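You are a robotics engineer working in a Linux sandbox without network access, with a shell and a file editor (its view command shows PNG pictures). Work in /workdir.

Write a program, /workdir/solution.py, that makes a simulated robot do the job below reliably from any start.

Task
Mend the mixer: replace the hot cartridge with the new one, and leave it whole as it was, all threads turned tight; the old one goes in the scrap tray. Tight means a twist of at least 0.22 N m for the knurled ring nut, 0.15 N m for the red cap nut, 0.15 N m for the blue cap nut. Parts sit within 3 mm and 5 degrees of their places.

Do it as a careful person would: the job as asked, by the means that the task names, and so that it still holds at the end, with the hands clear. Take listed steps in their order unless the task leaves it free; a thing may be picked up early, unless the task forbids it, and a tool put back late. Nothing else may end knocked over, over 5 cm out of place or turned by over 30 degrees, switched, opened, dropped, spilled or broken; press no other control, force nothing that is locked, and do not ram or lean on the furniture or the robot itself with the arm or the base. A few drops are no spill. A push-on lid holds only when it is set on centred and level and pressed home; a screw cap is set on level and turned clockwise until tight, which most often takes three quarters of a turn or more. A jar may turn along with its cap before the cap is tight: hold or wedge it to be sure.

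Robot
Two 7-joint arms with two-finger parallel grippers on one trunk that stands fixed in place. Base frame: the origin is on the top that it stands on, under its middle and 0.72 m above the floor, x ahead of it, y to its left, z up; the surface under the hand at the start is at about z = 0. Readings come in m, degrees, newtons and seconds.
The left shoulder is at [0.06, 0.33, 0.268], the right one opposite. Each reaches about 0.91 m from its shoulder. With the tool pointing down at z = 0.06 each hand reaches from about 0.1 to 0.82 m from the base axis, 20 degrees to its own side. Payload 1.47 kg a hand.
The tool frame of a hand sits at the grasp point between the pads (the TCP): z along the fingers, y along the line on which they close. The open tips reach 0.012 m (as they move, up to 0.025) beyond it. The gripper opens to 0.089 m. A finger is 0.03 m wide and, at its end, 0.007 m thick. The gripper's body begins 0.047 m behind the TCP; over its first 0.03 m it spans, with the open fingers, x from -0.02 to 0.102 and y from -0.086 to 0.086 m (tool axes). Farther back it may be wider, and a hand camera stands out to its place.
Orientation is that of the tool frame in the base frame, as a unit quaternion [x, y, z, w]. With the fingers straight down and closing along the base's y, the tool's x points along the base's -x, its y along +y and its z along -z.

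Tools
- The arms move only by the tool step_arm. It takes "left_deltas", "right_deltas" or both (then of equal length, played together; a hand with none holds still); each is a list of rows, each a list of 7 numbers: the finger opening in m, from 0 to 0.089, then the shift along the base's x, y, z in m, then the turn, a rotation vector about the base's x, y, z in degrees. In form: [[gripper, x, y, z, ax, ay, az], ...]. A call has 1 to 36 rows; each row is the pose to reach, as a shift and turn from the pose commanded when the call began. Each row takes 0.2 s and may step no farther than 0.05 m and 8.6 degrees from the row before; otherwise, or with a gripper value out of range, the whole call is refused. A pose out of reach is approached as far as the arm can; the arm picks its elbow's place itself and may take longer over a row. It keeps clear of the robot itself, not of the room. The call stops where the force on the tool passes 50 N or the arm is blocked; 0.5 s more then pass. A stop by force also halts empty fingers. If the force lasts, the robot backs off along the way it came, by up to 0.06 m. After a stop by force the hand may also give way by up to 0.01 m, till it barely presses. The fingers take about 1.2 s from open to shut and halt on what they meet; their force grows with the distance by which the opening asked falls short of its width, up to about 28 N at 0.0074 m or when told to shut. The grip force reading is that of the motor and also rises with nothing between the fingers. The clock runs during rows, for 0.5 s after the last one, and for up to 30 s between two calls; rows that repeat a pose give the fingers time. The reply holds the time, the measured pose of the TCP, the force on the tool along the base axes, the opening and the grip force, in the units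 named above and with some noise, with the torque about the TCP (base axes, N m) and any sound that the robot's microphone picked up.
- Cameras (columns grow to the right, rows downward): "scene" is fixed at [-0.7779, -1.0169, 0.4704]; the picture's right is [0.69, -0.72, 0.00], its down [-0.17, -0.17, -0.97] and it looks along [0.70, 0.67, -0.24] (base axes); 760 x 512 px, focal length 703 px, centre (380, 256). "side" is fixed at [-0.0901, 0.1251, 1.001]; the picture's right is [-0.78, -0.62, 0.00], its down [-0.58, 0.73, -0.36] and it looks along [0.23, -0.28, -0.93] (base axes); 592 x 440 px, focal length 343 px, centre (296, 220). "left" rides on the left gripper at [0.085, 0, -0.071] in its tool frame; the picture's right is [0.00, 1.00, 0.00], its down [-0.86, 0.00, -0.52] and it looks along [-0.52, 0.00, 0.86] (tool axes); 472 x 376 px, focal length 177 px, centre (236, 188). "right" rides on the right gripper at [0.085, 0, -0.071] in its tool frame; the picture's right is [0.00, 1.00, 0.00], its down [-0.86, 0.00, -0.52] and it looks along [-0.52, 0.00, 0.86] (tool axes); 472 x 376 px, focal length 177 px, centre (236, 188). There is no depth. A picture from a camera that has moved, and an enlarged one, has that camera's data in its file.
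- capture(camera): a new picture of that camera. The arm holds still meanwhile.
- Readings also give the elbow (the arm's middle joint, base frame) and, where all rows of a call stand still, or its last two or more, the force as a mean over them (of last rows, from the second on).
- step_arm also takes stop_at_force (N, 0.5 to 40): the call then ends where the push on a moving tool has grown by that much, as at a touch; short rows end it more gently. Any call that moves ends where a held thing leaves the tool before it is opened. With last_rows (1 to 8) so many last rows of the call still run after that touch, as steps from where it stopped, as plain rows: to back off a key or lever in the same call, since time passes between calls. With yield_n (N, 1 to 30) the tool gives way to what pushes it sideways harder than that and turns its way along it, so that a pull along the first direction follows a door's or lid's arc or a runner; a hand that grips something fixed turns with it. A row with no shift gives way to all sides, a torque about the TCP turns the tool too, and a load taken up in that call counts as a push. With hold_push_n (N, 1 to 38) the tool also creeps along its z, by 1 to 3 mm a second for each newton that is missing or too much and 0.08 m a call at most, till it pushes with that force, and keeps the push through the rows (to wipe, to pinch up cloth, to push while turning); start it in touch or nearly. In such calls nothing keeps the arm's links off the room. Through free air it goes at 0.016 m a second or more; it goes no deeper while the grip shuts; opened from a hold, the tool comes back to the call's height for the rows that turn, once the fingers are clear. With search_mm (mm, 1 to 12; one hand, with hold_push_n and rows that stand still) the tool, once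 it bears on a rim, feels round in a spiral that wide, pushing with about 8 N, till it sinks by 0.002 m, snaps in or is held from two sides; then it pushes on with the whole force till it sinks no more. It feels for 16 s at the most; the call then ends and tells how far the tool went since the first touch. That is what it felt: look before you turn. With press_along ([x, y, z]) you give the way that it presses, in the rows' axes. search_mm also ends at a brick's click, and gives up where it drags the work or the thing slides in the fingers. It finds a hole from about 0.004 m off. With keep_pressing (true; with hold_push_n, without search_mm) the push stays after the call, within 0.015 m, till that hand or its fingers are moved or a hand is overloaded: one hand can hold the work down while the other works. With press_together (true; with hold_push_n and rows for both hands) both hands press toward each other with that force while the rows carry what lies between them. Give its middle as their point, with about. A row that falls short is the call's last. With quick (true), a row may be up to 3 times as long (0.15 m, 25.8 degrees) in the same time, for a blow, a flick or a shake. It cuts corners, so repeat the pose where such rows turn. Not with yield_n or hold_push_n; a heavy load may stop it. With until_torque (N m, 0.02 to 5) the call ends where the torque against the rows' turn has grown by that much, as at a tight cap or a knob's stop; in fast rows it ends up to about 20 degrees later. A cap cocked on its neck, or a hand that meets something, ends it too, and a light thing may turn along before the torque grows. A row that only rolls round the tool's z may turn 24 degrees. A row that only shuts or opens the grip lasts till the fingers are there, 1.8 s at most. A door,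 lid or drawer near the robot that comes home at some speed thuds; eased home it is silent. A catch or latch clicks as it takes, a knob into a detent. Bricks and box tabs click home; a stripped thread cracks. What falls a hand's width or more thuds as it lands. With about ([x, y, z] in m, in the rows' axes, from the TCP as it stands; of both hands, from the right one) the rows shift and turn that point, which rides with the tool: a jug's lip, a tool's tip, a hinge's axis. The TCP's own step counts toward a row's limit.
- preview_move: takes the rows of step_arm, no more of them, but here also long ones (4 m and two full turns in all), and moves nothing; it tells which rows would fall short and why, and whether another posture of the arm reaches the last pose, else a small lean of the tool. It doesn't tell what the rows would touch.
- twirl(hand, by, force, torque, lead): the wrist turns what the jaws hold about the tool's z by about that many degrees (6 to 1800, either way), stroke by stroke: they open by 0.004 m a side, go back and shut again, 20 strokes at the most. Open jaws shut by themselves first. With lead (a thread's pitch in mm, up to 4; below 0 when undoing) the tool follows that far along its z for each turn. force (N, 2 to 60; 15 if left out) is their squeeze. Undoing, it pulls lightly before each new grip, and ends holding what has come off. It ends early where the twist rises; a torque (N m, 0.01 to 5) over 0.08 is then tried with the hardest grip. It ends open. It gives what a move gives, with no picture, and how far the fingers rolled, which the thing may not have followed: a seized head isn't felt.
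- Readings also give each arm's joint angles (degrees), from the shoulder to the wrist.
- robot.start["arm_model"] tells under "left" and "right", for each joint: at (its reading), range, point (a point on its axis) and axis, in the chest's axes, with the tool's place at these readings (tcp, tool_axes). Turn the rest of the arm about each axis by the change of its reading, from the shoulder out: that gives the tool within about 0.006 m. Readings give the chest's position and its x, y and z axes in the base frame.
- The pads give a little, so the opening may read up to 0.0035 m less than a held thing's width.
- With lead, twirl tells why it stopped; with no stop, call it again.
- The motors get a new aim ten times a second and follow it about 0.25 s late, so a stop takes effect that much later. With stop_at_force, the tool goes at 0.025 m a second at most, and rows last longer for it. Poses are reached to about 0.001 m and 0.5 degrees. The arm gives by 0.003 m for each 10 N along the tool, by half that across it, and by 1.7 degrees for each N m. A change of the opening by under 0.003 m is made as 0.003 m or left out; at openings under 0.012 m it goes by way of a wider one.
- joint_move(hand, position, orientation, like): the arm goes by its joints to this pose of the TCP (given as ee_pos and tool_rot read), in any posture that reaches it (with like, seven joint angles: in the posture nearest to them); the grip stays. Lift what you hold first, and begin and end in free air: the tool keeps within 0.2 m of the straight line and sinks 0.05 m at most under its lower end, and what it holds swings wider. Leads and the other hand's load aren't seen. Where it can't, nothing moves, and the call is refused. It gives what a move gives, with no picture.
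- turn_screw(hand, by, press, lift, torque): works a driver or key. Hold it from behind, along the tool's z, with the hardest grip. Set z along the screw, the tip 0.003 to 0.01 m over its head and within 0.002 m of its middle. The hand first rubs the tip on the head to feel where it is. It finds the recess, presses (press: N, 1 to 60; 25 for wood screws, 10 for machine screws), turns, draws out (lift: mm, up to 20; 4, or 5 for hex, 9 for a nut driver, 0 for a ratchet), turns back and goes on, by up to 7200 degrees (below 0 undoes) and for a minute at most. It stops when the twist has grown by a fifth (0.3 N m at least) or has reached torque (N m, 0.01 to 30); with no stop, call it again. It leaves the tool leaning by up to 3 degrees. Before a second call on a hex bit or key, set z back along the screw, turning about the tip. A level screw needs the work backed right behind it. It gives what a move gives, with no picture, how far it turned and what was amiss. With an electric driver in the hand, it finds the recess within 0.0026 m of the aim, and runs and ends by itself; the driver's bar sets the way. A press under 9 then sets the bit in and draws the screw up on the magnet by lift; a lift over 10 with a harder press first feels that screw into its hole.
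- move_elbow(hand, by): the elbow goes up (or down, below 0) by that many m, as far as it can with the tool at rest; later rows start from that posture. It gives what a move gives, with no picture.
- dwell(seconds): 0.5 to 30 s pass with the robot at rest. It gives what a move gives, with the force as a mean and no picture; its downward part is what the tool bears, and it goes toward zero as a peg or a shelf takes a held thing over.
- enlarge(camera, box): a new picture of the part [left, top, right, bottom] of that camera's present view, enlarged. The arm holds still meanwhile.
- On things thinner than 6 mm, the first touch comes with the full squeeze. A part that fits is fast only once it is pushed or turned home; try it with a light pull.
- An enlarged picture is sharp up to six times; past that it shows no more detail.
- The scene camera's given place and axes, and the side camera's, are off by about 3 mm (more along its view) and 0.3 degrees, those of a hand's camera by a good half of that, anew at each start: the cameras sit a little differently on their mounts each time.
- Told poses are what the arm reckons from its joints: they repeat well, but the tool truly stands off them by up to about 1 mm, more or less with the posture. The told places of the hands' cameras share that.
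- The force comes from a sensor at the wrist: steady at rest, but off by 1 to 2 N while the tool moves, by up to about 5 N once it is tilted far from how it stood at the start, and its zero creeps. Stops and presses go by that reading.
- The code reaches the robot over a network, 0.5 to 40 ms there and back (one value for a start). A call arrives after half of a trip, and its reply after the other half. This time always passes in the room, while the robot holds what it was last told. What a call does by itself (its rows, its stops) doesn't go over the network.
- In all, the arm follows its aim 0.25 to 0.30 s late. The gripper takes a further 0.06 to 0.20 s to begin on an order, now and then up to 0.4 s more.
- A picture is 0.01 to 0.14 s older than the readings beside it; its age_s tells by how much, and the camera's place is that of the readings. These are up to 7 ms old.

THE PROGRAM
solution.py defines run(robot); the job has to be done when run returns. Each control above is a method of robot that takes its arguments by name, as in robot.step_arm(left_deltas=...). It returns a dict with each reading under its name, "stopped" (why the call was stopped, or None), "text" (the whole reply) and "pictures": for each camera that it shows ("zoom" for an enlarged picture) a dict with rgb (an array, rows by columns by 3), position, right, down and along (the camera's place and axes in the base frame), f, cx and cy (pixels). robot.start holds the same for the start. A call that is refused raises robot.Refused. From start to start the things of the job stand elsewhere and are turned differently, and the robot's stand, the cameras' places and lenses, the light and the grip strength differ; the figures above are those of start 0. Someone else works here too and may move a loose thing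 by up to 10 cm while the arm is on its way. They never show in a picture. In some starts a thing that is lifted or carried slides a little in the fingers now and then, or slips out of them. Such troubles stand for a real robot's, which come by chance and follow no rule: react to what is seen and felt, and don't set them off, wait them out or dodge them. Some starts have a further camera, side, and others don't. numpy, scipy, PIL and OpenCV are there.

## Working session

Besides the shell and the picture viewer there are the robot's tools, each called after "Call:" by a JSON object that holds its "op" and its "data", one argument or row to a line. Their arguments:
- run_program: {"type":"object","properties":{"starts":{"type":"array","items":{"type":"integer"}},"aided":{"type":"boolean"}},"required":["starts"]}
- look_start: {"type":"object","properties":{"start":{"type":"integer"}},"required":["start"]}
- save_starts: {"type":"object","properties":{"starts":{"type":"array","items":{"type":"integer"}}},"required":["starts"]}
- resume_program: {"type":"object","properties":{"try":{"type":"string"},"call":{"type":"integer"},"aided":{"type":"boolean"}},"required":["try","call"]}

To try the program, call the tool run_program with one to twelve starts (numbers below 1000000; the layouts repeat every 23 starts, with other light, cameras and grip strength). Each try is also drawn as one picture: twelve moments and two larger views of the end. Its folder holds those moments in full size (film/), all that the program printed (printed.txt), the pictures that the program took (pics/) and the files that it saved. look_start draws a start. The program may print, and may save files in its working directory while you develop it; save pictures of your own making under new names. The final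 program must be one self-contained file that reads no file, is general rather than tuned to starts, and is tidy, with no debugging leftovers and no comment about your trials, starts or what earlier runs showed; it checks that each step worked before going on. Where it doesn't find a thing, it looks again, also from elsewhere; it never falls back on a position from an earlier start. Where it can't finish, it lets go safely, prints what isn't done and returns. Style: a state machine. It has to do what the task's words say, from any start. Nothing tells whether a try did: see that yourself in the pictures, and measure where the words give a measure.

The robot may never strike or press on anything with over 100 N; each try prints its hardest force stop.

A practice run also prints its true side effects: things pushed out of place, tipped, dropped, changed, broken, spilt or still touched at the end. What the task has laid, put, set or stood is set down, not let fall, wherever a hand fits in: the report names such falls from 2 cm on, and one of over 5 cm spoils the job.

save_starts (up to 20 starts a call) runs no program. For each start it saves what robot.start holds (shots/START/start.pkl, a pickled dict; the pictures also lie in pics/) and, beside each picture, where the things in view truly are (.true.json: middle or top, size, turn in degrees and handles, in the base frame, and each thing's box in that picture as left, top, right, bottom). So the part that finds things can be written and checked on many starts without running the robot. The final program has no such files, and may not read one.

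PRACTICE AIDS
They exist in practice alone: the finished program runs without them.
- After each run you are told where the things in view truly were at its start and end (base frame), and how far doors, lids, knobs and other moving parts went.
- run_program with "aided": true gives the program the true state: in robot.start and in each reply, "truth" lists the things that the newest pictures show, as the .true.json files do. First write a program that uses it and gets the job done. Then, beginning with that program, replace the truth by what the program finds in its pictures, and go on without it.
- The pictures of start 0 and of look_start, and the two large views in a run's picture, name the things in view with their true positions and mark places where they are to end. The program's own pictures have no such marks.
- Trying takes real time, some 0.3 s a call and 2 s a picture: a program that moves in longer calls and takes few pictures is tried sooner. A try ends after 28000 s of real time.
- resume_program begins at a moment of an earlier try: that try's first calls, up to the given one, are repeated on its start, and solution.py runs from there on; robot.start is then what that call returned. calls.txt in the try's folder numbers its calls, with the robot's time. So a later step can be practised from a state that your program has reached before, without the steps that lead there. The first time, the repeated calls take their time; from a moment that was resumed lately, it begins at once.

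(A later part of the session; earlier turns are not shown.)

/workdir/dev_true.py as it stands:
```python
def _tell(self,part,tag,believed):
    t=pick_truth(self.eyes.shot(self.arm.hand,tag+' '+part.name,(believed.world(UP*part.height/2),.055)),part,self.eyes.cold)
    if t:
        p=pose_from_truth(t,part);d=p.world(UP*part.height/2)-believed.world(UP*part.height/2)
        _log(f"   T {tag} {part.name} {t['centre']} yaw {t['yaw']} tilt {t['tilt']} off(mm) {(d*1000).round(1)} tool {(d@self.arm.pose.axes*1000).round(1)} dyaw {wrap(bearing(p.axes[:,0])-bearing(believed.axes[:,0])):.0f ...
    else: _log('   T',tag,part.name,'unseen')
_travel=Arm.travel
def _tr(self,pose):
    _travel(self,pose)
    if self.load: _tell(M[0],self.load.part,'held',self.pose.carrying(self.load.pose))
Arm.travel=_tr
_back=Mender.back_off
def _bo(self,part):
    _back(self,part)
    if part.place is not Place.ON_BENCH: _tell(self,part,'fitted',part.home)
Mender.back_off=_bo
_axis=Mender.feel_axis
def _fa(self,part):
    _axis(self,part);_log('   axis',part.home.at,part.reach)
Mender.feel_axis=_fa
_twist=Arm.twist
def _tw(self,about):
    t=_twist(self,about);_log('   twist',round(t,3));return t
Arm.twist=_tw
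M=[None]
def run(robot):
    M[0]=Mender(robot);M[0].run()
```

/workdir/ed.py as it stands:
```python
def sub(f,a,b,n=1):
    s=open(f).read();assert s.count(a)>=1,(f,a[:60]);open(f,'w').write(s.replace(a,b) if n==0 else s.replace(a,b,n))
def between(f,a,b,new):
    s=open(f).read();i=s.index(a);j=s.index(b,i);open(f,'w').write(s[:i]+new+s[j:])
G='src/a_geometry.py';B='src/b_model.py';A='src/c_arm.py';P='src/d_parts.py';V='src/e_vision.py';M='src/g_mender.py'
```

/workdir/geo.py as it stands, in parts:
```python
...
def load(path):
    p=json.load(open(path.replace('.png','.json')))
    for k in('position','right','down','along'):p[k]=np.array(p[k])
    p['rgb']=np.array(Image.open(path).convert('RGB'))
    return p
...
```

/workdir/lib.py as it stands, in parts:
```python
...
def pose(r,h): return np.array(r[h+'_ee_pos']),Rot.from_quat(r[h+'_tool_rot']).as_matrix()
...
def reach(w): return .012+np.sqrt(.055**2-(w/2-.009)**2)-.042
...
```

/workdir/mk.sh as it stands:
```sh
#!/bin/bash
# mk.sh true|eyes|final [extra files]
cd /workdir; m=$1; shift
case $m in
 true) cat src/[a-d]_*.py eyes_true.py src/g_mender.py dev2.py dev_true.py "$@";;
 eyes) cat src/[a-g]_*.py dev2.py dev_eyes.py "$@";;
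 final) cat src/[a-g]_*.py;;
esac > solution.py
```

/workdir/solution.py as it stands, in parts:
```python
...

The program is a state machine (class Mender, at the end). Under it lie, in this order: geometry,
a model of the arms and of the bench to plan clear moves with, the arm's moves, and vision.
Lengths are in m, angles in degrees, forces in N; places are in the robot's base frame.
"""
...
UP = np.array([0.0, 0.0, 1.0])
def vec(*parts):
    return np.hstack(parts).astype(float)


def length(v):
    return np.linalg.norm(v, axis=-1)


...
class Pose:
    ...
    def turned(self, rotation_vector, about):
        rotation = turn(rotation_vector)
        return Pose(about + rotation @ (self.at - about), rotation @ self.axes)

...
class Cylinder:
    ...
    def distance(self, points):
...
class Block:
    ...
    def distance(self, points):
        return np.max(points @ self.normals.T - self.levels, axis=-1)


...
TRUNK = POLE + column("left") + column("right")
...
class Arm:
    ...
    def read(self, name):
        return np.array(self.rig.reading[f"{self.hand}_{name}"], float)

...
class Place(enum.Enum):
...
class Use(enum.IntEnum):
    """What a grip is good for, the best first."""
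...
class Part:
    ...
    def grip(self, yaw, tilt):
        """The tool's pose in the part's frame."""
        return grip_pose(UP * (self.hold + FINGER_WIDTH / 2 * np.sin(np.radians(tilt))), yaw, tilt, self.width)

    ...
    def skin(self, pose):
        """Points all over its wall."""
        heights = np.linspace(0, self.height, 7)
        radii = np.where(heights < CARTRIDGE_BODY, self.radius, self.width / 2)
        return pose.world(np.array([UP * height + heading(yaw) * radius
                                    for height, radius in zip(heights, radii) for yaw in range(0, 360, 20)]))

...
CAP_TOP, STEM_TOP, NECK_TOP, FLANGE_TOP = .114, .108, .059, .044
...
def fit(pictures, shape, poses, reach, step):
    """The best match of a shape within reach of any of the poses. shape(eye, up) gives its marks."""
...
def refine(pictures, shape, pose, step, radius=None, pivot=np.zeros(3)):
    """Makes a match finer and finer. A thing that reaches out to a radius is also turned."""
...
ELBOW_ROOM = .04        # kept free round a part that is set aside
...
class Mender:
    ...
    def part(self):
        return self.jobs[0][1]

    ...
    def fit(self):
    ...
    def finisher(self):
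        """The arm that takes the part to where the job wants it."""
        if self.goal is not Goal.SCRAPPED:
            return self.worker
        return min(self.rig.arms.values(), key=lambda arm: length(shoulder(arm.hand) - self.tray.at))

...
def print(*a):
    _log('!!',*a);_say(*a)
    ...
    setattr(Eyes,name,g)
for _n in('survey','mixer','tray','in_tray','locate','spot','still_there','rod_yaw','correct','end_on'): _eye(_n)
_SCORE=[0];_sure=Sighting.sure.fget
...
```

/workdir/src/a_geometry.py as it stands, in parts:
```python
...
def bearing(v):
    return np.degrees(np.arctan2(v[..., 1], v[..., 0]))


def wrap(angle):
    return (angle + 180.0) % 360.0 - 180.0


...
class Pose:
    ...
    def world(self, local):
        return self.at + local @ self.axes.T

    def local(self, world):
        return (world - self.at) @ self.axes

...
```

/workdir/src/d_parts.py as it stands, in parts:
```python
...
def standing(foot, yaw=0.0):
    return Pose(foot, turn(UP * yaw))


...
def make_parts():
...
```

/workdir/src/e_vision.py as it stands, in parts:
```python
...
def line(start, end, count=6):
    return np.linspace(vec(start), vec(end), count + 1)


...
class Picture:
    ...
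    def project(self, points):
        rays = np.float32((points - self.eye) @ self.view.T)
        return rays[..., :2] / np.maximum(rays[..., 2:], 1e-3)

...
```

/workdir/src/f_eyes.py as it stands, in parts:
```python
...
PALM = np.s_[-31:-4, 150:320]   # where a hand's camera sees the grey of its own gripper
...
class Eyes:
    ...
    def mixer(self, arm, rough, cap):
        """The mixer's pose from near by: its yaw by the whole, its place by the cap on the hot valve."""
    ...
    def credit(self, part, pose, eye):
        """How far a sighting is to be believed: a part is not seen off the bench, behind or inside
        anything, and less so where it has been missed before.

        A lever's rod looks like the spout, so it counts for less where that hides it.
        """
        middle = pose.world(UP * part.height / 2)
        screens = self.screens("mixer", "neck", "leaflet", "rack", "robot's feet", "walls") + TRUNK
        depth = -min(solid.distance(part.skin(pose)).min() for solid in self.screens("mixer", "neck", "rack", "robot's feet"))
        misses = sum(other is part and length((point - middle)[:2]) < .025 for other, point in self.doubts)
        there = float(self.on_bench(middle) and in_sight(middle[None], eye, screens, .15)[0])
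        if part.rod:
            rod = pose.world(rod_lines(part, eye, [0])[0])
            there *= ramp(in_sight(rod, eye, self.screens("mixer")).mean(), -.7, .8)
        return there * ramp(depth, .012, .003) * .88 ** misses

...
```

```bash
cd /workdir && sed -i "s/'correct','end_on')/'correct','end_on','sag')/" dev_eyes.py && f(){ sed -E 's/ q=\[[^]]*\]//' | cut -c1-170; }; grep -B5 -A16 'has slid' runs/052_start188/log.txt | f; echo; grep -B5 -A2 'slipped' runs/052_start181/log.txt | f; echo; grep -B3 -A12 'not to be' runs/052_start186/log.txt | grep -v '#' | f; grep 'locate lever' runs/052_start186/log.txt | head -2 | f
```

```text
  #277 joint r t=637.1 p=[0.286, 0.3357, 0.1348] F=[0.6, 0.3, -0.8] Mz=0.01 o=0.0076 g=27.7   
  #278 joint r t=639.8 p=[0.2262, 0.2296, 0.1306] F=[0.1, 0.7, -0.6] Mz=0.0 o=0.0076 g=28.4   
  #279 DECLINED joint_move was refused: it found no way there; nothing moved
  #280 joint r t=641.4 p=[0.1455, 0.2304, 0.151] F=[0.5, 0.6, -0.8] Mz=0.02 o=0.0076 g=27.5   
  #281 joint r t=643.0 p=[0.0691, 0.2188, 0.1695] F=[0.6, 0.7, -0.9] Mz=0.03 o=0.0076 g=28.0   
!! FIT: the new cartridge has slid in the fingers
@ recover new cartridge call 282 t=643.0 cpu=25
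  #283 step_2 r t=644.1 p=[0.0693, 0.2189, 0.184] F=[0.4, 0.6, -1.4] Mz=0.02 o=0.0076 g=27.5   
  #284 step_2 r t=645.0 p=[0.0692, 0.2192, 0.1991] F=[0.1, 0.4, -1.2] Mz=0.0 o=0.0076 g=27.2   
  #285 step_2 r t=646.0 p=[0.0691, 0.2192, 0.2148] F=[0.4, 0.4, -1.1] Mz=0.02 o=0.0076 g=28.0   
@ set_down new cartridge call 285 t=646.0 cpu=25
  #286 joint r t=648.2 p=[0.261, 0.1732, 0.1444] F=[0.4, 0.4, -1.0] Mz=0.02 o=0.0076 g=27.8   
  #287 step_15 r t=651.8 p=[0.2612, 0.1735, 0.0947] F=[0.3, 0.4, -0.1] Mz=0.01 o=0.0076 g=28.3 {'stop_a': 4} stopped in row 15 (right hand): the force on the tool changed
  #288 step_3 r t=652.9 p=[0.2613, 0.1735, 0.0946] F=[-0.1, 0.8, 0.0] Mz=0.01 o=0.0076 g=28.0 {'stop_a': 4} stopped in row 3 (right hand): the force on the tool changed b
  #289 step_1 r t=655.0 p=[0.2615, 0.1726, 0.0949] F=[0.4, 0.4, -0.1] Mz=0.02 o=0.0339 g=0.1   
  #290 step_2 r t=656.1 p=[0.2624, 0.1725, 0.145] F=[0.4, 0.5, -0.3] Mz=0.02 o=0.0339 g=0.1   
  #291 joint r t=657.5 p=[0.1945, 0.2346, 0.1683] F=[0.6, 0.0, 0.0] Mz=0.0 o=0.0339 g=0.0   
   E locate new cartridge [0.2577 0.184  0.    ] x0.0 z[0. 0. 1.] score 0.73 
@ pick_up new cartridge call 292 t=657.5 cpu=26
  #293 joint r t=659.1 p=[0.192, 0.2387, 0.1682] F=[0.5, -0.2, -0.4] Mz=-0.01 o=0.0339 g=0.1   
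   E locate new cartridge [0.258  0.1835 0.    ] x0.0 z[0. 0. 1.] score 0.76 
  #295 step_1 r t=660.5 p=[0.1922, 0.2385, 0.1682] F=[0.4, -0.4, -0.2] Mz=0.0 o=0.0339 g=0.0   

  #239 step_13 r t=532.8 p=[0.2064, 0.2067, 0.0783] F=[0.5, 0.5, 0.5] Mz=0.04 o=0.0336 g=0.0 {'stop_a': 5}  
  #240 step_1 r t=534.1 p=[0.2065, 0.2067, 0.0782] F=[0.6, 0.8, 0.3] Mz=0.04 o=0.0076 g=27.7   
  #241 step_6 r t=535.9 p=[0.2067, 0.2069, 0.1281] F=[0.6, 0.8, -0.8] Mz=0.05 o=0.0076 g=28.2   
@ fit new cartridge call 241 t=535.9 cpu=32
  #242 joint r t=537.7 p=[0.087, 0.2205, 0.1632] F=[-0.6, 0.6, 0.4] Mz=0.02 o=0.0 g=22.8  stopped (right hand): the held thing left the tool; the commanded pose is now th
!! FIT: the new cartridge slipped from the fingers
@ recover new cartridge call 242 t=537.7 cpu=32
  #243 step_1 r t=539.0 p=[0.0898, 0.2209, 0.1633] F=[0.8, 0.6, 0.1] Mz=0.05 o=0.034 g=0.0   

   E locate lever [ 0.3845 -0.0627  0.    ] x157.5 z[0. 0. 1.] score 0.23 
!! PICK_UP: the lever is not to be seen
@ recover lever call 343 t=777.2 cpu=38
@ search lever call 343 t=777.2 cpu=38
   E locate lever [ 0.3865 -0.1617  0.    ] x133.3 z[0. 0. 1.] score 0.83 
   E spot lever [ 0.3865 -0.1617  0.    ] x133.3 z[0. 0. 1.] score 0.83 
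@ pick_up lever call 348 t=784.2 cpu=47
   E locate lever [ 0.3875 -0.1617  0.    ] x131.7 z[0. 0. 1.] score 0.77 
   E locate lever [ 0.3997 -0.077   0.    ] x122.8 z[0. 0. 1.] score 0.69 
   E locate lever [ 0.3845 -0.0627  0.    ] x157.5 z[0. 0. 1.] score 0.23 
```

```bash
cd /workdir && cat runs/0[345]*_start*/printed.txt | grep -v DROP | sed -E 's/(red cap nut|ring nut|old cartridge|new cartridge|lever|shroud)/X/' | cut -c1-100 | sort | uniq -c | sort -rn | head -40; ./mk.sh final; awk 'length>120{print FILENAME": "FNR": "length}' src/*.py; python3 - <<'E'
import re,ast
s=open('solution.py').read();t=ast.parse(s)
names=set()
for n in ast.walk(t):
    if isinstance(n,(ast.FunctionDef,ast.ClassDef)): names.add(n.name)
    if isinstance(n,ast.Name) and isinstance(n.ctx,ast.Store): names.add(n.id)
    if isinstance(n,ast.Attribute) and isinstance(n.ctx,ast.Store): names.add(n.attr)
    if isinstance(n,ast.alias): names.add(n.asname or n.name)
    if isinstance(n,ast.arg): names.add(n.arg)
print([n for n in sorted(names) if len(re.findall(r'\b'+re.escape(n)+r'\b',s))<2])
E
wc solution.py
```

```text
    103 MAKE_ROOM: neither hand gets at the X
     71 The mixer is mended.
     59 Not done: fit the X, which is on the bench.
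     50 SET_DOWN: the X slipped from the fingers
     50 PICK_UP: the X is not to be seen
     47 PICK_UP: the X is not where it was seen
     35 LIFT_OFF: the fingers did not close on the X
     34 Not done: straighten the X, which is on the bench.
     34 LIFT_OFF: the X slipped from the fingers
     30 PICK_UP: the X slipped from the fingers
     30 FIT: the X slipped from the fingers
     28 PICK_UP: the fingers did not close on the X
     17 Not done: fit the X, which is on the valve.
     15 TIGHTEN: the X does not come tight
     15 Not done: fit the X, which is lost from sight.
     15 DRAG: neither hand gets at the X
     14 PICK_UP: the X has moved
     14 Not done: take off the X, which is on the valve.
     14 Not done: straighten the X, which is on the valve.
     12 PICK_UP: the fingers met something on their way to the X
     11 PICK_UP: the X is not where it was
      9 Not done: take off the X, which is screwed on the valve.
      9 Not done: fit the X, which is screwed on the valve.
      8 SEAT: the X is not home in the valve
      7 PICK_UP: the camera does not get there
      6 SET_DOWN: the right hand did not get where it was sent
      6 Not done: scrap the X, which is on the valve.
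      5 SCRAP: the X slipped from the fingers
      4 Traceback (most recent call last):
      4 Not done: straighten the X, which is lost from sight.
      4 LIFT_OFF: the fingers met something on their way to the X
      4   File "<frozen runpy>", line 88, in _run_code
      4   File "<frozen runpy>", line 203, in _run_module_as_main
      4     return f(self)
      3 TIGHTEN: the fingers did not close on the X
      3 Not done: stand ready the X, which is lost from sight.
      3 Not done: feel for the X, which is screwed on the valve.
      2 PICK_UP: the right arm finds no clear way
src/d_parts.py: 199: 122
src/e_vision.py: 151: 122
src/f_eyes.py: 72: 122
src/f_eyes.py: 156: 126
src/g_mender.py: 396: 124
src/g_mender.py: 461: 122
src/g_mender.py: 506: 124
src/g_mender.py: 530: 121
src/g_mender.py: 619: 121
['align', 'drag', 'lift_off', 'make_room', 'next_job', 'pick_up', 'recover', 'search', 'set_down', 'tighten', 'unscrew', 'withdraw']
  2271  12961 109283 solution.py
```

```bash
cd /workdir && awk 'length>120{print FILENAME":"FNR":"$0}' src/*.py
```

```text
src/d_parts.py:199:    return (Part("red cap nut", .012, .016, .098, .002, .024, over=STEM_TOP, tight=.15, leeway=.003, place=Place.SCREWED),
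src/e_vision.py:151:        scores = [picture.match(shape(pose.local(picture.eye), pose.axes[2]), pose, shifts, step) for picture in pictures]
src/f_eyes.py:72:        rough = fit([picture], tray_shape, [rough.turned(UP * yaw, rough.at) for yaw in range(0, 180, 12)], .12, .01).pose
src/f_eyes.py:156:        depth = -min(solid.distance(part.skin(pose)).min() for solid in self.screens("mixer", "neck", "rack", "robot's feet"))
src/g_mender.py:396:        far = [self.mixer.world(vec(x, y - VALVE_SPACING / 2, 0)) for x in (0, .22, .44) for y in np.linspace(-.54, .54, 5)]
src/g_mender.py:461:        return next((arm for uses in ([Use.FIT, Use.STAND], [Use.SHIFT], [Use.FREE]) for arm in (finisher, finisher.other)
src/g_mender.py:506:            return [(part.grip(yaw, part.reach.tilt), part.width, 0) for yaw in ([part.reach.middle] if part.rod else yaws)]
src/g_mender.py:530:                ways = [[pose.carrying(pick.grip).moved(pick.back * share) for share in (1, .5, 0)] for pick, _ in picks]
src/g_mender.py:619:        costs = length(spots - self.mixer.at) + length(spots - vec(arm.aim.at[:2], 0)) - 4 * np.minimum(room, ELBOW_ROOM)
```

```bash
cd /workdir && python3 - <<'E'
from ed import *
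F='src/f_eyes.py'
sub(P,'''over=STEM_TOP, tight=.15, leeway=.003, place=Place.SCREWED),''','''over=STEM_TOP, tight=.15, leeway=.003,
                 place=Place.SCREWED),''')
sub(V,'''pose, shifts, step) for picture in pictures]''','''pose, shifts, step)
                  for picture in pictures]''')
sub(F,'''        rough = fit([picture], tray_shape, [rough.turned(UP * yaw, rough.at) for yaw in range(0, 180, 12)], .12, .01).pose
        tray = refine([picture], tray_shape, rough, .008, .085).sure
''','''        poses = [rough.turned(UP * yaw, rough.at) for yaw in range(0, 180, 12)]
        tray = refine([picture], tray_shape, fit([picture], tray_shape, poses, .12, .01).pose, .008, .085).sure
''')
sub(F,'''        screens = self.screens("mixer", "neck", "leaflet", "rack", "robot's feet", "walls") + TRUNK
        depth = -min(solid.distance(part.skin(pose)).min() for solid in self.screens("mixer", "neck", "rack", "robot's feet"))
''','''        bodies = self.screens("mixer", "neck", "rack", "robot's feet")
        screens = bodies + self.screens("leaflet", "walls") + TRUNK
        depth = -min(solid.distance(part.skin(pose)).min() for solid in bodies)
''')
sub(M,''' for x in (0, .22, .44) for y in np.linspace(-.54, .54, 5)]''','''
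               for x in (0, .22, .44) for y in np.linspace(-.54, .54, 5)]''')
sub(M,'''[Use.FREE]) for arm in (finisher, finisher.other)
''','''[Use.FREE])
                     for arm in (finisher, finisher.other)
''')
sub(M,'''            return [(part.grip(yaw, part.reach.tilt), part.width, 0) for yaw in ([part.reach.middle] if part.rod else yaws)]
''','''            yaws = [part.reach.middle] if part.rod else yaws
            return [(part.grip(yaw, part.reach.tilt), part.width, 0) for yaw in yaws]
''')
sub(M,'''for share in (1, .5, 0)] for pick, _ in picks]''','''for share in (1, .5, 0)]
                        for pick, _ in picks]''')
sub(M,'''        costs = length(spots - self.mixer.at) + length(spots - vec(arm.aim.at[:2], 0)) - 4 * np.minimum(room, ELBOW_ROOM)
''','''        costs = length(spots - self.mixer.at) + length(spots - vec(arm.aim.at[:2], 0))
        costs -= 4 * np.minimum(room, ELBOW_ROOM)
''')
sub(G,'''The program is a state machine (class Mender, at the end). Under it lie, in this order: geometry,
a model of the arms and of the bench to plan clear moves with, the arm's moves, and vision.
''','''The program is a state machine (class Mender, at the end). Under it lie, in this order: geometry,
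a model of the robot's body, the arms' moves, a model of the mixer and its parts, and vision.
''')
E
./mk.sh final; awk 'length>120' solution.py | wc -l; python3 -c "import runpy;runpy.run_path('solution.py');print('ok')"; grep -n -i -E 'start [0-9]|trial|debug|truth|open\(' solution.py; grep -n '^# ---' solution.py; tail -5 solution.py; cp -r src backup/src_053
```

```text
0
ok
17:# ---------------------------------------------------------------------------------- geometry
136:# ---------------------------------------------------------------------------- the robot's body
293:# ------------------------------------------------------------------------------ the arms' moves
649:# ------------------------------------------------------------------------ the mixer and its parts
928:# ------------------------------------------------------------------------- pictures and shapes
1223:# -------------------------------------------------------------------------------------- the eyes
1442:# ---------------------------------------------------------------------------- the state machine
        return most


def run(robot):
    Mender(robot).run()
```

Call:
{"op": "run_program", "data": {
  "starts": [194,195,196,197,198,199,200,201,202,203,204,205]
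}}

```text
start 194: the program ran to its end; ended at 1006 s after 465 calls; force stops 0; side effects: none; picture: runs/053_start194/film.png
truly, at the start (base frame, m): new cartridge middle [0.197, 0.255, 0.039], turned -117.0 degrees; chrome shroud middle [0.065, 0.225, 0.062], turned -90.0 degrees; tap lever middle [0.043, 0.225, 0.089], turned -90.0 degrees; chrome shroud middle [0.065, 0.075, 0.062], turned -90.0 degrees; tap lever middle [0.043, 0.075, 0.089], turned -90.0 degrees; red cap nut middle [0.065, 0.225, 0.106], turned -90.0 degrees; blue cap nut middle [0.065, 0.075, 0.106], turned -90.0 degrees; scrap top [0.235, -0.15, 0.004], turned -90.0 degrees; leaflet middle [0.361, 0.187, 0.133], turned -89.0 degrees
truly, at the end (base frame, m): new cartridge middle [0.065, 0.225, 0.069], turned 139.0 degrees; chrome shroud middle [0.066, 0.225, 0.062], turned -134.0 degrees; tap lever middle [0.043, 0.225, 0.089], turned 90.0 degrees; chrome shroud middle [0.065, 0.075, 0.062], turned -90.0 degrees; tap lever middle [0.043, 0.075, 0.089], turned -90.0 degrees; red cap nut middle [0.065, 0.225, 0.106], turned 38.0 degrees; blue cap nut middle [0.065, 0.075, 0.106], turned -90.0 degrees; hot cartridge middle [0.24, -0.151, 0.014], turned -151.0 degrees; scrap top [0.235, -0.15, 0.004], turned -90.0 degrees; scrap tray middle [0.235, -0.15, 0.015], turned -90.0 degrees
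SET_DOWN: the lever slipped from the fingers
The mixer is mended.

start 195: the program ran to its end; ended at 1240 s after 612 calls; force stops 0; side effects: none; picture: runs/053_start195/film.png
truly, at the start (base frame, m): new cartridge middle [0.24, 0.289, 0.039], turned 108.0 degrees; chrome shroud middle [0.065, 0.225, 0.062], turned -90.0 degrees; tap lever middle [0.043, 0.225, 0.089], turned -90.0 degrees; chrome shroud middle [0.065, 0.075, 0.062], turned -90.0 degrees; tap lever middle [0.043, 0.075, 0.089], turned -90.0 degrees; red cap nut middle [0.065, 0.225, 0.106], turned -90.0 degrees; blue cap nut middle [0.065, 0.075, 0.106], turned -90.0 degrees; scrap top [0.235, -0.15, 0.004], turned -90.0 degrees; leaflet middle [0.414, 0.142, 0.133], turned -88.0 degrees; scrap tray middle [0.235, -0.15, 0.015], turned -90.0 degrees
truly, at the end (base frame, m): new cartridge middle [0.065, 0.225, 0.069], turned 95.0 degrees; chrome shroud middle [0.065, 0.225, 0.062], turned -165.0 degrees; tap lever middle [0.043, 0.225, 0.089], turned -91.0 degrees; chrome shroud middle [0.065, 0.075, 0.062], turned -90.0 degrees; tap lever middle [0.043, 0.075, 0.089], turned -90.0 degrees; red cap nut middle [0.065, 0.225, 0.106], turned -71.0 degrees; blue cap nut middle [0.065, 0.075, 0.106], turned -90.0 degrees; hot cartridge middle [0.242, -0.155, 0.014], turned -151.0 degrees; scrap top [0.235, -0.15, 0.004], turned -90.0 degrees; scrap tray middle [0.235, -0.15, 0.015], turned -90.0 degrees
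ALIGN: the lever does not stay straight
ALIGN: the lever does not stay straight
The mixer is mended.

start 196: the program ran to its end; ended at 1124 s after 509 calls; force stops 0; side effects: none; picture: runs/053_start196/film.png
truly, at the start (base frame, m): new cartridge middle [0.197, 0.272, 0.039], turned 80.0 degrees; chrome shroud middle [0.065, 0.225, 0.062], turned -90.0 degrees; tap lever middle [0.043, 0.225, 0.089], turned -90.0 degrees; chrome shroud middle [0.065, 0.075, 0.062], turned -90.0 degrees; tap lever middle [0.043, 0.075, 0.089], turned -90.0 degrees; red cap nut middle [0.065, 0.225, 0.106], turned -90.0 degrees; blue cap nut middle [0.065, 0.075, 0.106], turned -90.0 degrees; scrap top [0.235, -0.15, 0.004], turned -90.0 degrees; leaflet middle [0.378, 0.242, 0.133], turned -104.0 degrees; scrap tray middle [0.235, -0.15, 0.015], turned -90.0 degrees
truly, at the end (base frame, m): new cartridge middle [0.065, 0.225, 0.069], turned -152.0 degrees; chrome shroud middle [0.065, 0.226, 0.062], turned 169.0 degrees; tap lever middle [0.044, 0.226, 0.089], turned -91.0 degrees; chrome shroud middle [0.065, 0.075, 0.062], turned -90.0 degrees; tap lever middle [0.043, 0.075, 0.089], turned -90.0 degrees; red cap nut middle [0.065, 0.225, 0.106], turned 32.0 degrees; blue cap nut middle [0.065, 0.075, 0.106], turned -90.0 degrees; hot cartridge middle [0.245, -0.158, 0.014], turned -150.0 degrees; scrap top [0.235, -0.15, 0.004], turned -90.0 degrees; scrap tray middle [0.235, -0.15, 0.015], turned -90.0 degrees
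FIT: the new cartridge slipped from the fingers
The mixer is mended.

start 197: the program ran to its end; ended at 969 s after 448 calls; force stops 0; side effects: none; picture: runs/053_start197/film.png
truly, at the start (base frame, m): new cartridge middle [0.204, 0.319, 0.039], turned 93.0 degrees; chrome shroud middle [0.065, 0.225, 0.062], turned -90.0 degrees; tap lever middle [0.043, 0.225, 0.089], turned -90.0 degrees; chrome shroud middle [0.065, 0.075, 0.062], turned -90.0 degrees; tap lever middle [0.043, 0.075, 0.089], turned -90.0 degrees; red cap nut middle [0.065, 0.225, 0.106], turned -90.0 degrees; blue cap nut middle [0.065, 0.075, 0.106], turned -90.0 degrees; scrap top [0.235, -0.15, 0.004], turned -90.0 degrees; leaflet middle [0.42, 0.212, 0.133], turned -93.0 degrees; scrap tray middle [0.235, -0.15, 0.015], turned -90.0 degrees
truly, at the end (base frame, m): new cartridge middle [0.065, 0.225, 0.069], turned 38.0 degrees; chrome shroud middle [0.065, 0.225, 0.062], turned -175.0 degrees; tap lever middle [0.043, 0.224, 0.089], turned -89.0 degrees; chrome shroud middle [0.065, 0.075, 0.062], turned -90.0 degrees; tap lever middle [0.043, 0.075, 0.089], turned -90.0 degrees; red cap nut middle [0.065, 0.225, 0.106], turned 14.0 degrees; blue cap nut middle [0.065, 0.075, 0.106], turned -90.0 degrees; hot cartridge middle [0.241, -0.155, 0.014], turned -151.0 degrees; scrap top [0.235, -0.15, 0.004], turned -90.0 degrees; scrap tray middle [0.235, -0.15, 0.015], turned -90.0 degrees
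The mixer is mended.

start 198: the program ran to its end; ended at 1021 s after 474 calls; force stops 0; side effects: none; picture: runs/053_start198/film.png
truly, at the start (base frame, m): new cartridge middle [0.113, 0.124, 0.047], turned 97.0 degrees; chrome shroud middle [0.065, 0.225, 0.062], turned -90.0 degrees; tap lever middle [0.043, 0.225, 0.089], turned -90.0 degrees; chrome shroud middle [0.065, 0.075, 0.062], turned -90.0 degrees; tap lever middle [0.043, 0.075, 0.089], turned -90.0 degrees; red cap nut middle [0.065, 0.225, 0.106], turned -90.0 degrees; blue cap nut middle [0.065, 0.075, 0.106], turned -90.0 degrees; scrap top [0.235, -0.15, 0.004], turned -90.0 degrees; leaflet middle [0.412, 0.115, 0.133], turned -88.0 degrees; scrap tray middle [0.235, -0.15, 0.015], turned -90.0 degrees
truly, at the end (base frame, m): new cartridge middle [0.065, 0.225, 0.069], turned 22.0 degrees; chrome shroud middle [0.065, 0.226, 0.062], turned -133.0 degrees; tap lever middle [0.043, 0.224, 0.089], turned -89.0 degrees; chrome shroud middle [0.065, 0.075, 0.062], turned -90.0 degrees; tap lever middle [0.043, 0.075, 0.089], turned -90.0 degrees; red cap nut middle [0.065, 0.225, 0.106], turned 68.0 degrees; blue cap nut middle [0.065, 0.075, 0.106], turned -90.0 degrees; hot cartridge middle [0.243, -0.155, 0.014], turned -150.0 degrees; scrap top [0.235, -0.15, 0.004], turned -90.0 degrees; scrap tray middle [0.235, -0.15, 0.015], turned -90.0 degrees
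The mixer is mended.

start 199: the program ran to its end; ended at 824 s after 353 calls; force stops 0; side effects: none; picture: runs/053_start199/film.png
truly, at the start (base frame, m): new cartridge middle [0.168, 0.09, 0.039], turned 26.0 degrees; chrome shroud middle [0.065, -0.075, 0.062], turned -90.0 degrees; tap lever middle [0.043, -0.075, 0.089], turned -90.0 degrees; chrome shroud middle [0.065, -0.225, 0.062], turned -90.0 degrees; tap lever middle [0.043, -0.225, 0.089], turned -90.0 degrees; red cap nut middle [0.065, -0.075, 0.106], turned -90.0 degrees; blue cap nut middle [0.065, -0.225, 0.106], turned -90.0 degrees; scrap top [0.235, -0.45, 0.004], turned -90.0 degrees; leaflet middle [0.422, -0.043, 0.133], turned -73.0 degrees; scrap tray middle [0.235, -0.45, 0.015], turned -90.0 degrees
truly, at the end (base frame, m): new cartridge middle [0.065, -0.075, 0.069], turned -118.0 degrees; chrome shroud middle [0.065, -0.076, 0.062], turned -106.0 degrees; tap lever middle [0.043, -0.076, 0.089], turned -90.0 degrees; chrome shroud middle [0.065, -0.225, 0.062], turned -90.0 degrees; tap lever middle [0.043, -0.225, 0.089], turned -90.0 degrees; red cap nut middle [0.065, -0.075, 0.106], turned 10.0 degrees; blue cap nut middle [0.065, -0.225, 0.106], turned -90.0 degrees; hot cartridge middle [0.237, -0.454, 0.014], turned -165.0 degrees; scrap top [0.235, -0.45, 0.004], turned -90.0 degrees
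LIFT_OFF: the shroud slipped from the fingers
The mixer is mended.

start 200: the program ran to its end; ended at 934 s after 417 calls; force stops 0; side effects: none; picture: runs/053_start200/film.png
truly, at the start (base frame, m): new cartridge middle [0.255, 0.426, 0.045], turned -5.0 degrees; chrome shroud middle [0.065, 0.225, 0.062], turned -90.0 degrees; tap lever middle [0.043, 0.225, 0.089], turned -90.0 degrees; chrome shroud middle [0.065, 0.075, 0.062], turned -90.0 degrees; tap lever middle [0.043, 0.075, 0.089], turned -90.0 degrees; red cap nut middle [0.065, 0.225, 0.106], turned -90.0 degrees; blue cap nut middle [0.065, 0.075, 0.106], turned -90.0 degrees; scrap top [0.235, -0.15, 0.004], turned -90.0 degrees; leaflet middle [0.433, 0.159, 0.133], turned -77.0 degrees; scrap tray middle [0.235, -0.15, 0.015], turned -90.0 degrees
truly, at the end (base frame, m): new cartridge middle [0.065, 0.225, 0.069], turned 9.0 degrees; chrome shroud middle [0.066, 0.225, 0.062], turned -75.0 degrees; tap lever middle [0.044, 0.225, 0.089], turned -90.0 degrees; chrome shroud middle [0.065, 0.075, 0.062], turned -90.0 degrees; tap lever middle [0.043, 0.075, 0.089], turned -90.0 degrees; red cap nut middle [0.065, 0.225, 0.106], turned 40.0 degrees; blue cap nut middle [0.065, 0.075, 0.106], turned -90.0 degrees; hot cartridge middle [0.241, -0.158, 0.014], turned -150.0 degrees; scrap top [0.235, -0.15, 0.004], turned -90.0 degrees; scrap tray middle [0.235, -0.15, 0.015], turned -90.0 degrees
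The mixer is mended.

start 201: the program ran to its end; ended at 948 s after 433 calls; force stops 0; side effects: none; picture: runs/053_start201/film.png
truly, at the start (base frame, m): new cartridge middle [0.225, 0.336, 0.039], turned -101.0 degrees; chrome shroud middle [0.065, 0.225, 0.062], turned -90.0 degrees; tap lever middle [0.043, 0.225, 0.089], turned -90.0 degrees; chrome shroud middle [0.065, 0.075, 0.062], turned -90.0 degrees; tap lever middle [0.043, 0.075, 0.089], turned -90.0 degrees; red cap nut middle [0.065, 0.225, 0.106], turned -90.0 degrees; blue cap nut middle [0.065, 0.075, 0.106], turned -90.0 degrees; scrap top [0.235, -0.15, 0.004], turned -90.0 degrees; leaflet middle [0.417, 0.169, 0.133], turned -74.0 degrees; scrap tray middle [0.235, -0.15, 0.015], turned -90.0 degrees
truly, at the end (base frame, m): new cartridge middle [0.065, 0.225, 0.069], turned -105.0 degrees; chrome shroud middle [0.066, 0.225, 0.062], turned -77.0 degrees; tap lever middle [0.043, 0.225, 0.089], turned -91.0 degrees; chrome shroud middle [0.065, 0.075, 0.062], turned -90.0 degrees; tap lever middle [0.043, 0.075, 0.089], turned -90.0 degrees; red cap nut middle [0.065, 0.225, 0.106], turned 42.0 degrees; blue cap nut middle [0.065, 0.075, 0.106], turned -90.0 degrees; hot cartridge middle [0.243, -0.152, 0.014], turned -151.0 degrees; scrap top [0.235, -0.15, 0.004], turned -90.0 degrees; scrap tray middle [0.235, -0.15, 0.015], turned -90.0 degrees
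The mixer is mended.

start 202: the program ran to its end; ended at 1031 s after 474 calls; force stops 0; side effects: none; picture: runs/053_start202/film.png
truly, at the start (base frame, m): new cartridge middle [0.172, 0.378, 0.01], turned -88.0 degrees; chrome shroud middle [0.065, 0.225, 0.062], turned -90.0 degrees; tap lever middle [0.043, 0.225, 0.089], turned -90.0 degrees; chrome shroud middle [0.065, 0.075, 0.062], turned -90.0 degrees; tap lever middle [0.043, 0.075, 0.089], turned -90.0 degrees; red cap nut middle [0.065, 0.225, 0.106], turned -90.0 degrees; blue cap nut middle [0.065, 0.075, 0.106], turned -90.0 degrees; scrap top [0.235, -0.15, 0.004], turned -90.0 degrees; leaflet middle [0.389, 0.265, 0.133], turned -103.0 degrees; scrap tray middle [0.235, -0.15, 0.015], turned -90.0 degrees
truly, at the end (base frame, m): new cartridge middle [0.065, 0.225, 0.069], turned -131.0 degrees; chrome shroud middle [0.065, 0.226, 0.062], turned -96.0 degrees; tap lever middle [0.044, 0.226, 0.089], turned -91.0 degrees; chrome shroud middle [0.065, 0.075, 0.062], turned -90.0 degrees; tap lever middle [0.043, 0.075, 0.089], turned -90.0 degrees; red cap nut middle [0.065, 0.225, 0.106], turned -29.0 degrees; blue cap nut middle [0.065, 0.075, 0.106], turned -90.0 degrees; hot cartridge middle [0.237, -0.158, 0.014], turned -150.0 degrees; scrap top [0.235, -0.15, 0.004], turned -90.0 degrees; scrap tray middle [0.235, -0.15, 0.015], turned -90.0 degrees
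The mixer is mended.

start 203: the program ran to its end; ended at 1058 s after 487 calls; force stops 0; side effects: none; picture: runs/053_start203/film.png
truly, at the start (base frame, m): new cartridge middle [0.174, 0.416, 0.01], turned 90.0 degrees; chrome shroud middle [0.065, 0.225, 0.062], turned -90.0 degrees; tap lever middle [0.043, 0.225, 0.089], turned -90.0 degrees; chrome shroud middle [0.065, 0.075, 0.062], turned -90.0 degrees; tap lever middle [0.043, 0.075, 0.089], turned -90.0 degrees; red cap nut middle [0.065, 0.225, 0.106], turned -90.0 degrees; blue cap nut middle [0.065, 0.075, 0.106], turned -90.0 degrees; scrap top [0.235, -0.15, 0.004], turned -90.0 degrees; leaflet middle [0.418, 0.263, 0.133], turned -105.0 degrees; scrap tray middle [0.235, -0.15, 0.015], turned -90.0 degrees
truly, at the end (base frame, m): new cartridge middle [0.065, 0.225, 0.069], turned -6.0 degrees; chrome shroud middle [0.066, 0.225, 0.062], turned -104.0 degrees; tap lever middle [0.044, 0.225, 0.089], turned -91.0 degrees; chrome shroud middle [0.065, 0.075, 0.062], turned -90.0 degrees; tap lever middle [0.043, 0.075, 0.089], turned -90.0 degrees; red cap nut middle [0.065, 0.225, 0.106], turned 4.0 degrees; blue cap nut middle [0.065, 0.075, 0.106], turned -90.0 degrees; hot cartridge middle [0.245, -0.154, 0.014], turned -150.0 degrees; scrap top [0.235, -0.15, 0.004], turned -90.0 degrees; scrap tray middle [0.235, -0.15, 0.015], turned -90.0 degrees
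The mixer is mended.

start 204: the program ran to its end; ended at 1295 s after 604 calls; force stops 0; side effects: none; picture: runs/053_start204/film.png
truly, at the start (base frame, m): new cartridge middle [0.199, 0.209, 0.039], turned -132.0 degrees; chrome shroud middle [0.065, 0.225, 0.062], turned -90.0 degrees; tap lever middle [0.043, 0.225, 0.089], turned -90.0 degrees; chrome shroud middle [0.065, 0.075, 0.062], turned -90.0 degrees; tap lever middle [0.043, 0.075, 0.089], turned -90.0 degrees; red cap nut middle [0.065, 0.225, 0.106], turned -90.0 degrees; blue cap nut middle [0.065, 0.075, 0.106], turned -90.0 degrees; scrap top [0.235, -0.15, 0.004], turned -90.0 degrees; leaflet middle [0.431, 0.098, 0.133], turned -87.0 degrees; scrap tray middle [0.235, -0.15, 0.015], turned -90.0 degrees
truly, at the end (base frame, m): new cartridge middle [0.065, 0.225, 0.069], turned -177.0 degrees; chrome shroud middle [0.064, 0.226, 0.062], turned -172.0 degrees; tap lever middle [0.043, 0.226, 0.089], turned -91.0 degrees; chrome shroud middle [0.065, 0.075, 0.062], turned -90.0 degrees; tap lever middle [0.043, 0.075, 0.089], turned -90.0 degrees; red cap nut middle [0.065, 0.225, 0.106], turned 44.0 degrees; blue cap nut middle [0.065, 0.075, 0.106], turned -90.0 degrees; hot cartridge middle [0.244, -0.155, 0.014], turned -151.0 degrees; scrap top [0.235, -0.15, 0.004], turned -90.0 degrees; scrap tray middle [0.235, -0.15, 0.015], turned -90.0 degrees
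SET_DOWN: the shroud slipped from the fingers
PICK_UP: the shroud is not to be seen
PICK_UP: the shroud slipped from the fingers
The mixer is mended.

start 205: the program ran to its end; ended at 925 s after 426 calls; force stops 0; side effects: none; picture: runs/053_start205/film.png
truly, at the start (base frame, m): new cartridge middle [0.193, 0.212, 0.039], turned -78.0 degrees; chrome shroud middle [0.065, 0.225, 0.062], turned -90.0 degrees; tap lever middle [0.043, 0.225, 0.089], turned -90.0 degrees; chrome shroud middle [0.065, 0.075, 0.062], turned -90.0 degrees; tap lever middle [0.043, 0.075, 0.089], turned -90.0 degrees; red cap nut middle [0.065, 0.225, 0.106], turned -90.0 degrees; blue cap nut middle [0.065, 0.075, 0.106], turned -90.0 degrees; scrap top [0.235, -0.15, 0.004], turned -90.0 degrees; leaflet middle [0.426, 0.243, 0.133], turned -78.0 degrees
truly, at the end (base frame, m): new cartridge middle [0.065, 0.225, 0.069], turned -124.0 degrees; chrome shroud middle [0.065, 0.226, 0.062], turned -104.0 degrees; tap lever middle [0.043, 0.226, 0.089], turned -90.0 degrees; chrome shroud middle [0.065, 0.075, 0.062], turned -90.0 degrees; tap lever middle [0.043, 0.075, 0.089], turned -90.0 degrees; red cap nut middle [0.065, 0.225, 0.106], turned 53.0 degrees; blue cap nut middle [0.065, 0.075, 0.106], turned -90.0 degrees; hot cartridge middle [0.242, -0.16, 0.014], turned -150.0 degrees; scrap top [0.235, -0.15, 0.004], turned -90.0 degrees; scrap tray middle [0.235, -0.15, 0.015], turned -90.0 degrees
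The mixer is mended.
```

```bash
cd /workdir; cat dev_flip.py; cp solution.py backup/final_053.py; ./mk.sh eyes; python3 - <<'E'
import json,glob
f=sorted(glob.glob('shots/*/pics/*right.true.json')+glob.glob('shots/*/*right.true.json'))[:6]
for g in f:
    T=json.load(open(g));T=T if isinstance(T,list) else T.get('things',T)
    for t in T:
        if 'lever' in t['name']: print(t);break
    else: continue
    break
E
```

```text
# forces misreadings of the cupped parts, to exercise turning them over
_la=Mender.look_at;_FL={}
_pu=Mender.pick_up;_IN=[False]
def _pu2(self):
    _IN[0]=True
    try: return _pu(self)
    finally: _IN[0]=False
Mender.pick_up=_pu2
def _la2(self,part):
    _la(self,part)
    if not(part.cupped and _IN[0]): return
    k=_FL.get(part.name,0);lim=1+int(abs(self.mixer.at[0]*1e5)+len(part.name))%2
    if k<lim:
        p=part.reversed(part.pose)
        if self.plan_pick(part,self.arm,p):
            _FL[part.name]=k+1;self.note(part,part.place,p);_log('!! FORCED flip',part.name,k)
Mender.look_at=_la2
{'name': 'tap lever', 'centre': [0.043, -0.075, 0.089], 'size': [0.028, 0.072, 0.018], 'yaw': -90.0, 'tilt': 0, 'foot_top_z': [0.08, 0.098]}
```

Call:
{"op": "run_program", "data": {
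  "starts": [194,195]
}}

```text
start 194: the program ran to its end; ended at 977 s after 445 calls; force stops 0; side effects: none; picture: runs/054_start194/film.png
truly, at the start (base frame, m): new cartridge middle [0.197, 0.255, 0.039], turned -117.0 degrees; chrome shroud middle [0.065, 0.225, 0.062], turned -90.0 degrees; tap lever middle [0.043, 0.225, 0.089], turned -90.0 degrees; chrome shroud middle [0.065, 0.075, 0.062], turned -90.0 degrees; tap lever middle [0.043, 0.075, 0.089], turned -90.0 degrees; red cap nut middle [0.065, 0.225, 0.106], turned -90.0 degrees; blue cap nut middle [0.065, 0.075, 0.106], turned -90.0 degrees; scrap top [0.235, -0.15, 0.004], turned -90.0 degrees; leaflet middle [0.361, 0.187, 0.133], turned -89.0 degrees
truly, at the end (base frame, m): new cartridge middle [0.065, 0.225, 0.069], turned 137.0 degrees; chrome shroud middle [0.066, 0.225, 0.062], turned -42.0 degrees; tap lever middle [0.043, 0.226, 0.089], turned -91.0 degrees; chrome shroud middle [0.065, 0.075, 0.062], turned -90.0 degrees; tap lever middle [0.043, 0.075, 0.089], turned -90.0 degrees; red cap nut middle [0.065, 0.225, 0.106], turned -2.0 degrees; blue cap nut middle [0.065, 0.075, 0.106], turned -90.0 degrees; hot cartridge middle [0.24, -0.154, 0.014], turned -149.0 degrees; scrap top [0.235, -0.15, 0.004], turned -90.0 degrees; scrap tray middle [0.235, -0.15, 0.015], turned -90.0 degrees
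The mixer is mended.

start 195: the program ran to its end; ended at 962 s after 444 calls; force stops 0; side effects: none; picture: runs/054_start195/film.png
truly, at the start (base frame, m): new cartridge middle [0.24, 0.289, 0.039], turned 108.0 degrees; chrome shroud middle [0.065, 0.225, 0.062], turned -90.0 degrees; tap lever middle [0.043, 0.225, 0.089], turned -90.0 degrees; chrome shroud middle [0.065, 0.075, 0.062], turned -90.0 degrees; tap lever middle [0.043, 0.075, 0.089], turned -90.0 degrees; red cap nut middle [0.065, 0.225, 0.106], turned -90.0 degrees; blue cap nut middle [0.065, 0.075, 0.106], turned -90.0 degrees; scrap top [0.235, -0.15, 0.004], turned -90.0 degrees; leaflet middle [0.414, 0.142, 0.133], turned -88.0 degrees; scrap tray middle [0.235, -0.15, 0.015], turned -90.0 degrees
truly, at the end (base frame, m): new cartridge middle [0.065, 0.225, 0.069], turned 95.0 degrees; chrome shroud middle [0.066, 0.225, 0.062], turned -115.0 degrees; tap lever middle [0.043, 0.227, 0.089], turned -92.0 degrees; chrome shroud middle [0.065, 0.075, 0.062], turned -90.0 degrees; tap lever middle [0.043, 0.075, 0.089], turned -90.0 degrees; red cap nut middle [0.065, 0.225, 0.106], turned 36.0 degrees; blue cap nut middle [0.065, 0.075, 0.106], turned -90.0 degrees; hot cartridge middle [0.238, -0.158, 0.014], turned -150.0 degrees; scrap top [0.235, -0.15, 0.004], turned -90.0 degrees; scrap tray middle [0.235, -0.15, 0.015], turned -90.0 degrees
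PICK_UP: the ring nut is not where it was seen
PICK_UP: the ring nut is not to be seen
The mixer is mended.
```

```bash
cd /workdir && ls runs/053_start195/pics | tail -40 | tr '\n' ' '; echo; awk '/enlarge/{print $1,$2}' runs/053_start195/calls.txt | tail -18 | tr '\n' ';'; tail -3 runs/053_start195/calls.txt; cat runs/053_start195/pics/$(ls runs/053_start195/pics | grep json | tail -1)
```

```text
408_zoom.json 408_zoom.png 411_zoom.json 411_zoom.png 431_zoom.json 431_zoom.png 434_zoom.json 434_zoom.png 452_zoom.json 452_zoom.png 466_zoom.json 466_zoom.png 478_zoom.json 478_zoom.png 491_zoom.json 491_zoom.png 504_zoom.json 504_zoom.png 516_zoom.json 516_zoom.png 527_zoom.json 527_zoom.png 540_zoom.json 540_zoom.png 552_zoom.json 552_zoom.png 564_zoom.json 564_zoom.png 578_zoom.json 578_zoom.png 591_zoom.json 591_zoom.png 603_zoom.json 603_zoom.png 605_zoom.json 605_zoom.png 608_zoom.json 608_zoom.png 669_zoom.json 669_zoom.png 
378 859.6;381 864.8;398 891.2;411 910.7;423 927.2;435 943.9;448 959.5;460 975.8;471 989.7;483 1004.4;495 1020.9;507 1036.5;520 1055.8;533 1072.5;545 1087.7;547 1089.4;550 1091.8;608 1236.8;608 1236.8 s enlarge
609 1238.4 s joint_move
610 1239.9 s joint_move
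{"position": [0.046, 0.2249, 0.2888], "right": [0.3381, -0.9411, -0.0015], "down": [-0.8063, -0.2905, 0.5152], "along": [-0.4854, -0.1731, -0.857], "f": 569.6, "cx": 247.2, "cy": 507.5, "age_s": 0.114}
```

```bash
cd /workdir && cat > al.py <<'E'
import pickle,glob,json,sys
exec(''.join(open(f).read() for f in sorted(glob.glob('src/[a-g]_*.py'))))
from PIL import Image
d='runs/053_start195/pics/'
fs=sorted(glob.glob(d+'*_zoom.png'));first=[f for f in sorted(glob.glob(d+'*_right.png'))]
grey=np.median(np.array(Image.open(first[1]).convert('RGB'))[PALM],axis=(0,1))
lever=make_parts()[1];lever.home=standing(vec(.0665,.2245,.08),180);ims=[]
for f in fs[-16:]:
    shot=json.load(open(f[:-3]+'json'));shot['rgb']=np.array(Image.open(f).convert('RGB'))
    pic=Picture(shot,grey,np.zeros(3));shape=partial(rod_shape,lever)
    poses=[lever.home.turned(UP*yaw,lever.home.at) for yaw in range(-40,41,2)]
    s=refine([pic],shape,fit([pic],shape,poses,.002,.001).pose,.0006,lever.rod/2,vec(lever.rod*.7,0,0))
    print(f[-12:-9],shot['position'],round(s.score,2),round(wrap(bearing(s.pose.axes[:,0])-180),1),s.pose.at.round(4))
    im=shot['rgb'].copy()
    for a,b in pic.project(s.pose.world(shape(s.pose.local(pic.eye),UP).outlines[0]))[::2]: cv2.line(im,tuple(map(int,a)),tuple(map(int,b)),(0,255,0),1)
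    ims.append(cv2.resize(im,(354,282)))
Image.fromarray(np.vstack([np.hstack(ims[i:i+4]) for i in range(0,16,4)])).save('/tmp/z.png')
E
python3 al.py
```

```text
452 [0.0464, 0.2243, 0.2883] 0.66 -6.3 [0.0686 0.2244 0.08  ]
466 [0.0457, 0.2246, 0.2892] 0.64 -6.0 [0.0637 0.2252 0.08  ]
478 [0.0457, 0.2236, 0.2878] 0.64 -6.0 [0.0651 0.2245 0.08  ]
491 [0.0463, 0.2247, 0.288] 0.68 -6.9 [0.0679 0.2239 0.08  ]
504 [0.045, 0.2242, 0.2886] 0.66 -6.3 [0.0678 0.2241 0.08  ]
516 [0.0453, 0.2251, 0.2888] 0.66 -6.3 [0.0675 0.2251 0.08  ]
527 [0.0461, 0.2242, 0.2884] 0.65 -6.3 [0.0663 0.2243 0.08  ]
540 [0.0453, 0.2251, 0.289] 0.67 -7.2 [0.0674 0.2238 0.08  ]
552 [0.046, 0.2237, 0.2886] 0.64 -6.0 [0.0645 0.2245 0.08  ]
564 [0.0454, 0.2253, 0.2889] 0.66 -6.9 [0.064  0.2249 0.08  ]
578 [0.0463, 0.2245, 0.2889] 0.64 -5.7 [0.0642 0.2246 0.08  ]
591 [0.0463, 0.2254, 0.2883] 0.62 -2.5 [0.0679 0.2233 0.08  ]
603 [0.0451, 0.2242, 0.2886] 0.62 -2.0 [0.0653 0.2232 0.08  ]
605 [0.2007, 0.2204, 0.2076] 0.01 -44.1 [0.0604 0.2182 0.08  ]
608 [0.3191, 0.152, 0.1067] 0.01 -44.1 [0.0604 0.2182 0.08  ]
669 [0.046, 0.2249, 0.2888] 0.62 -1.7 [0.0682 0.2237 0.08  ]
```

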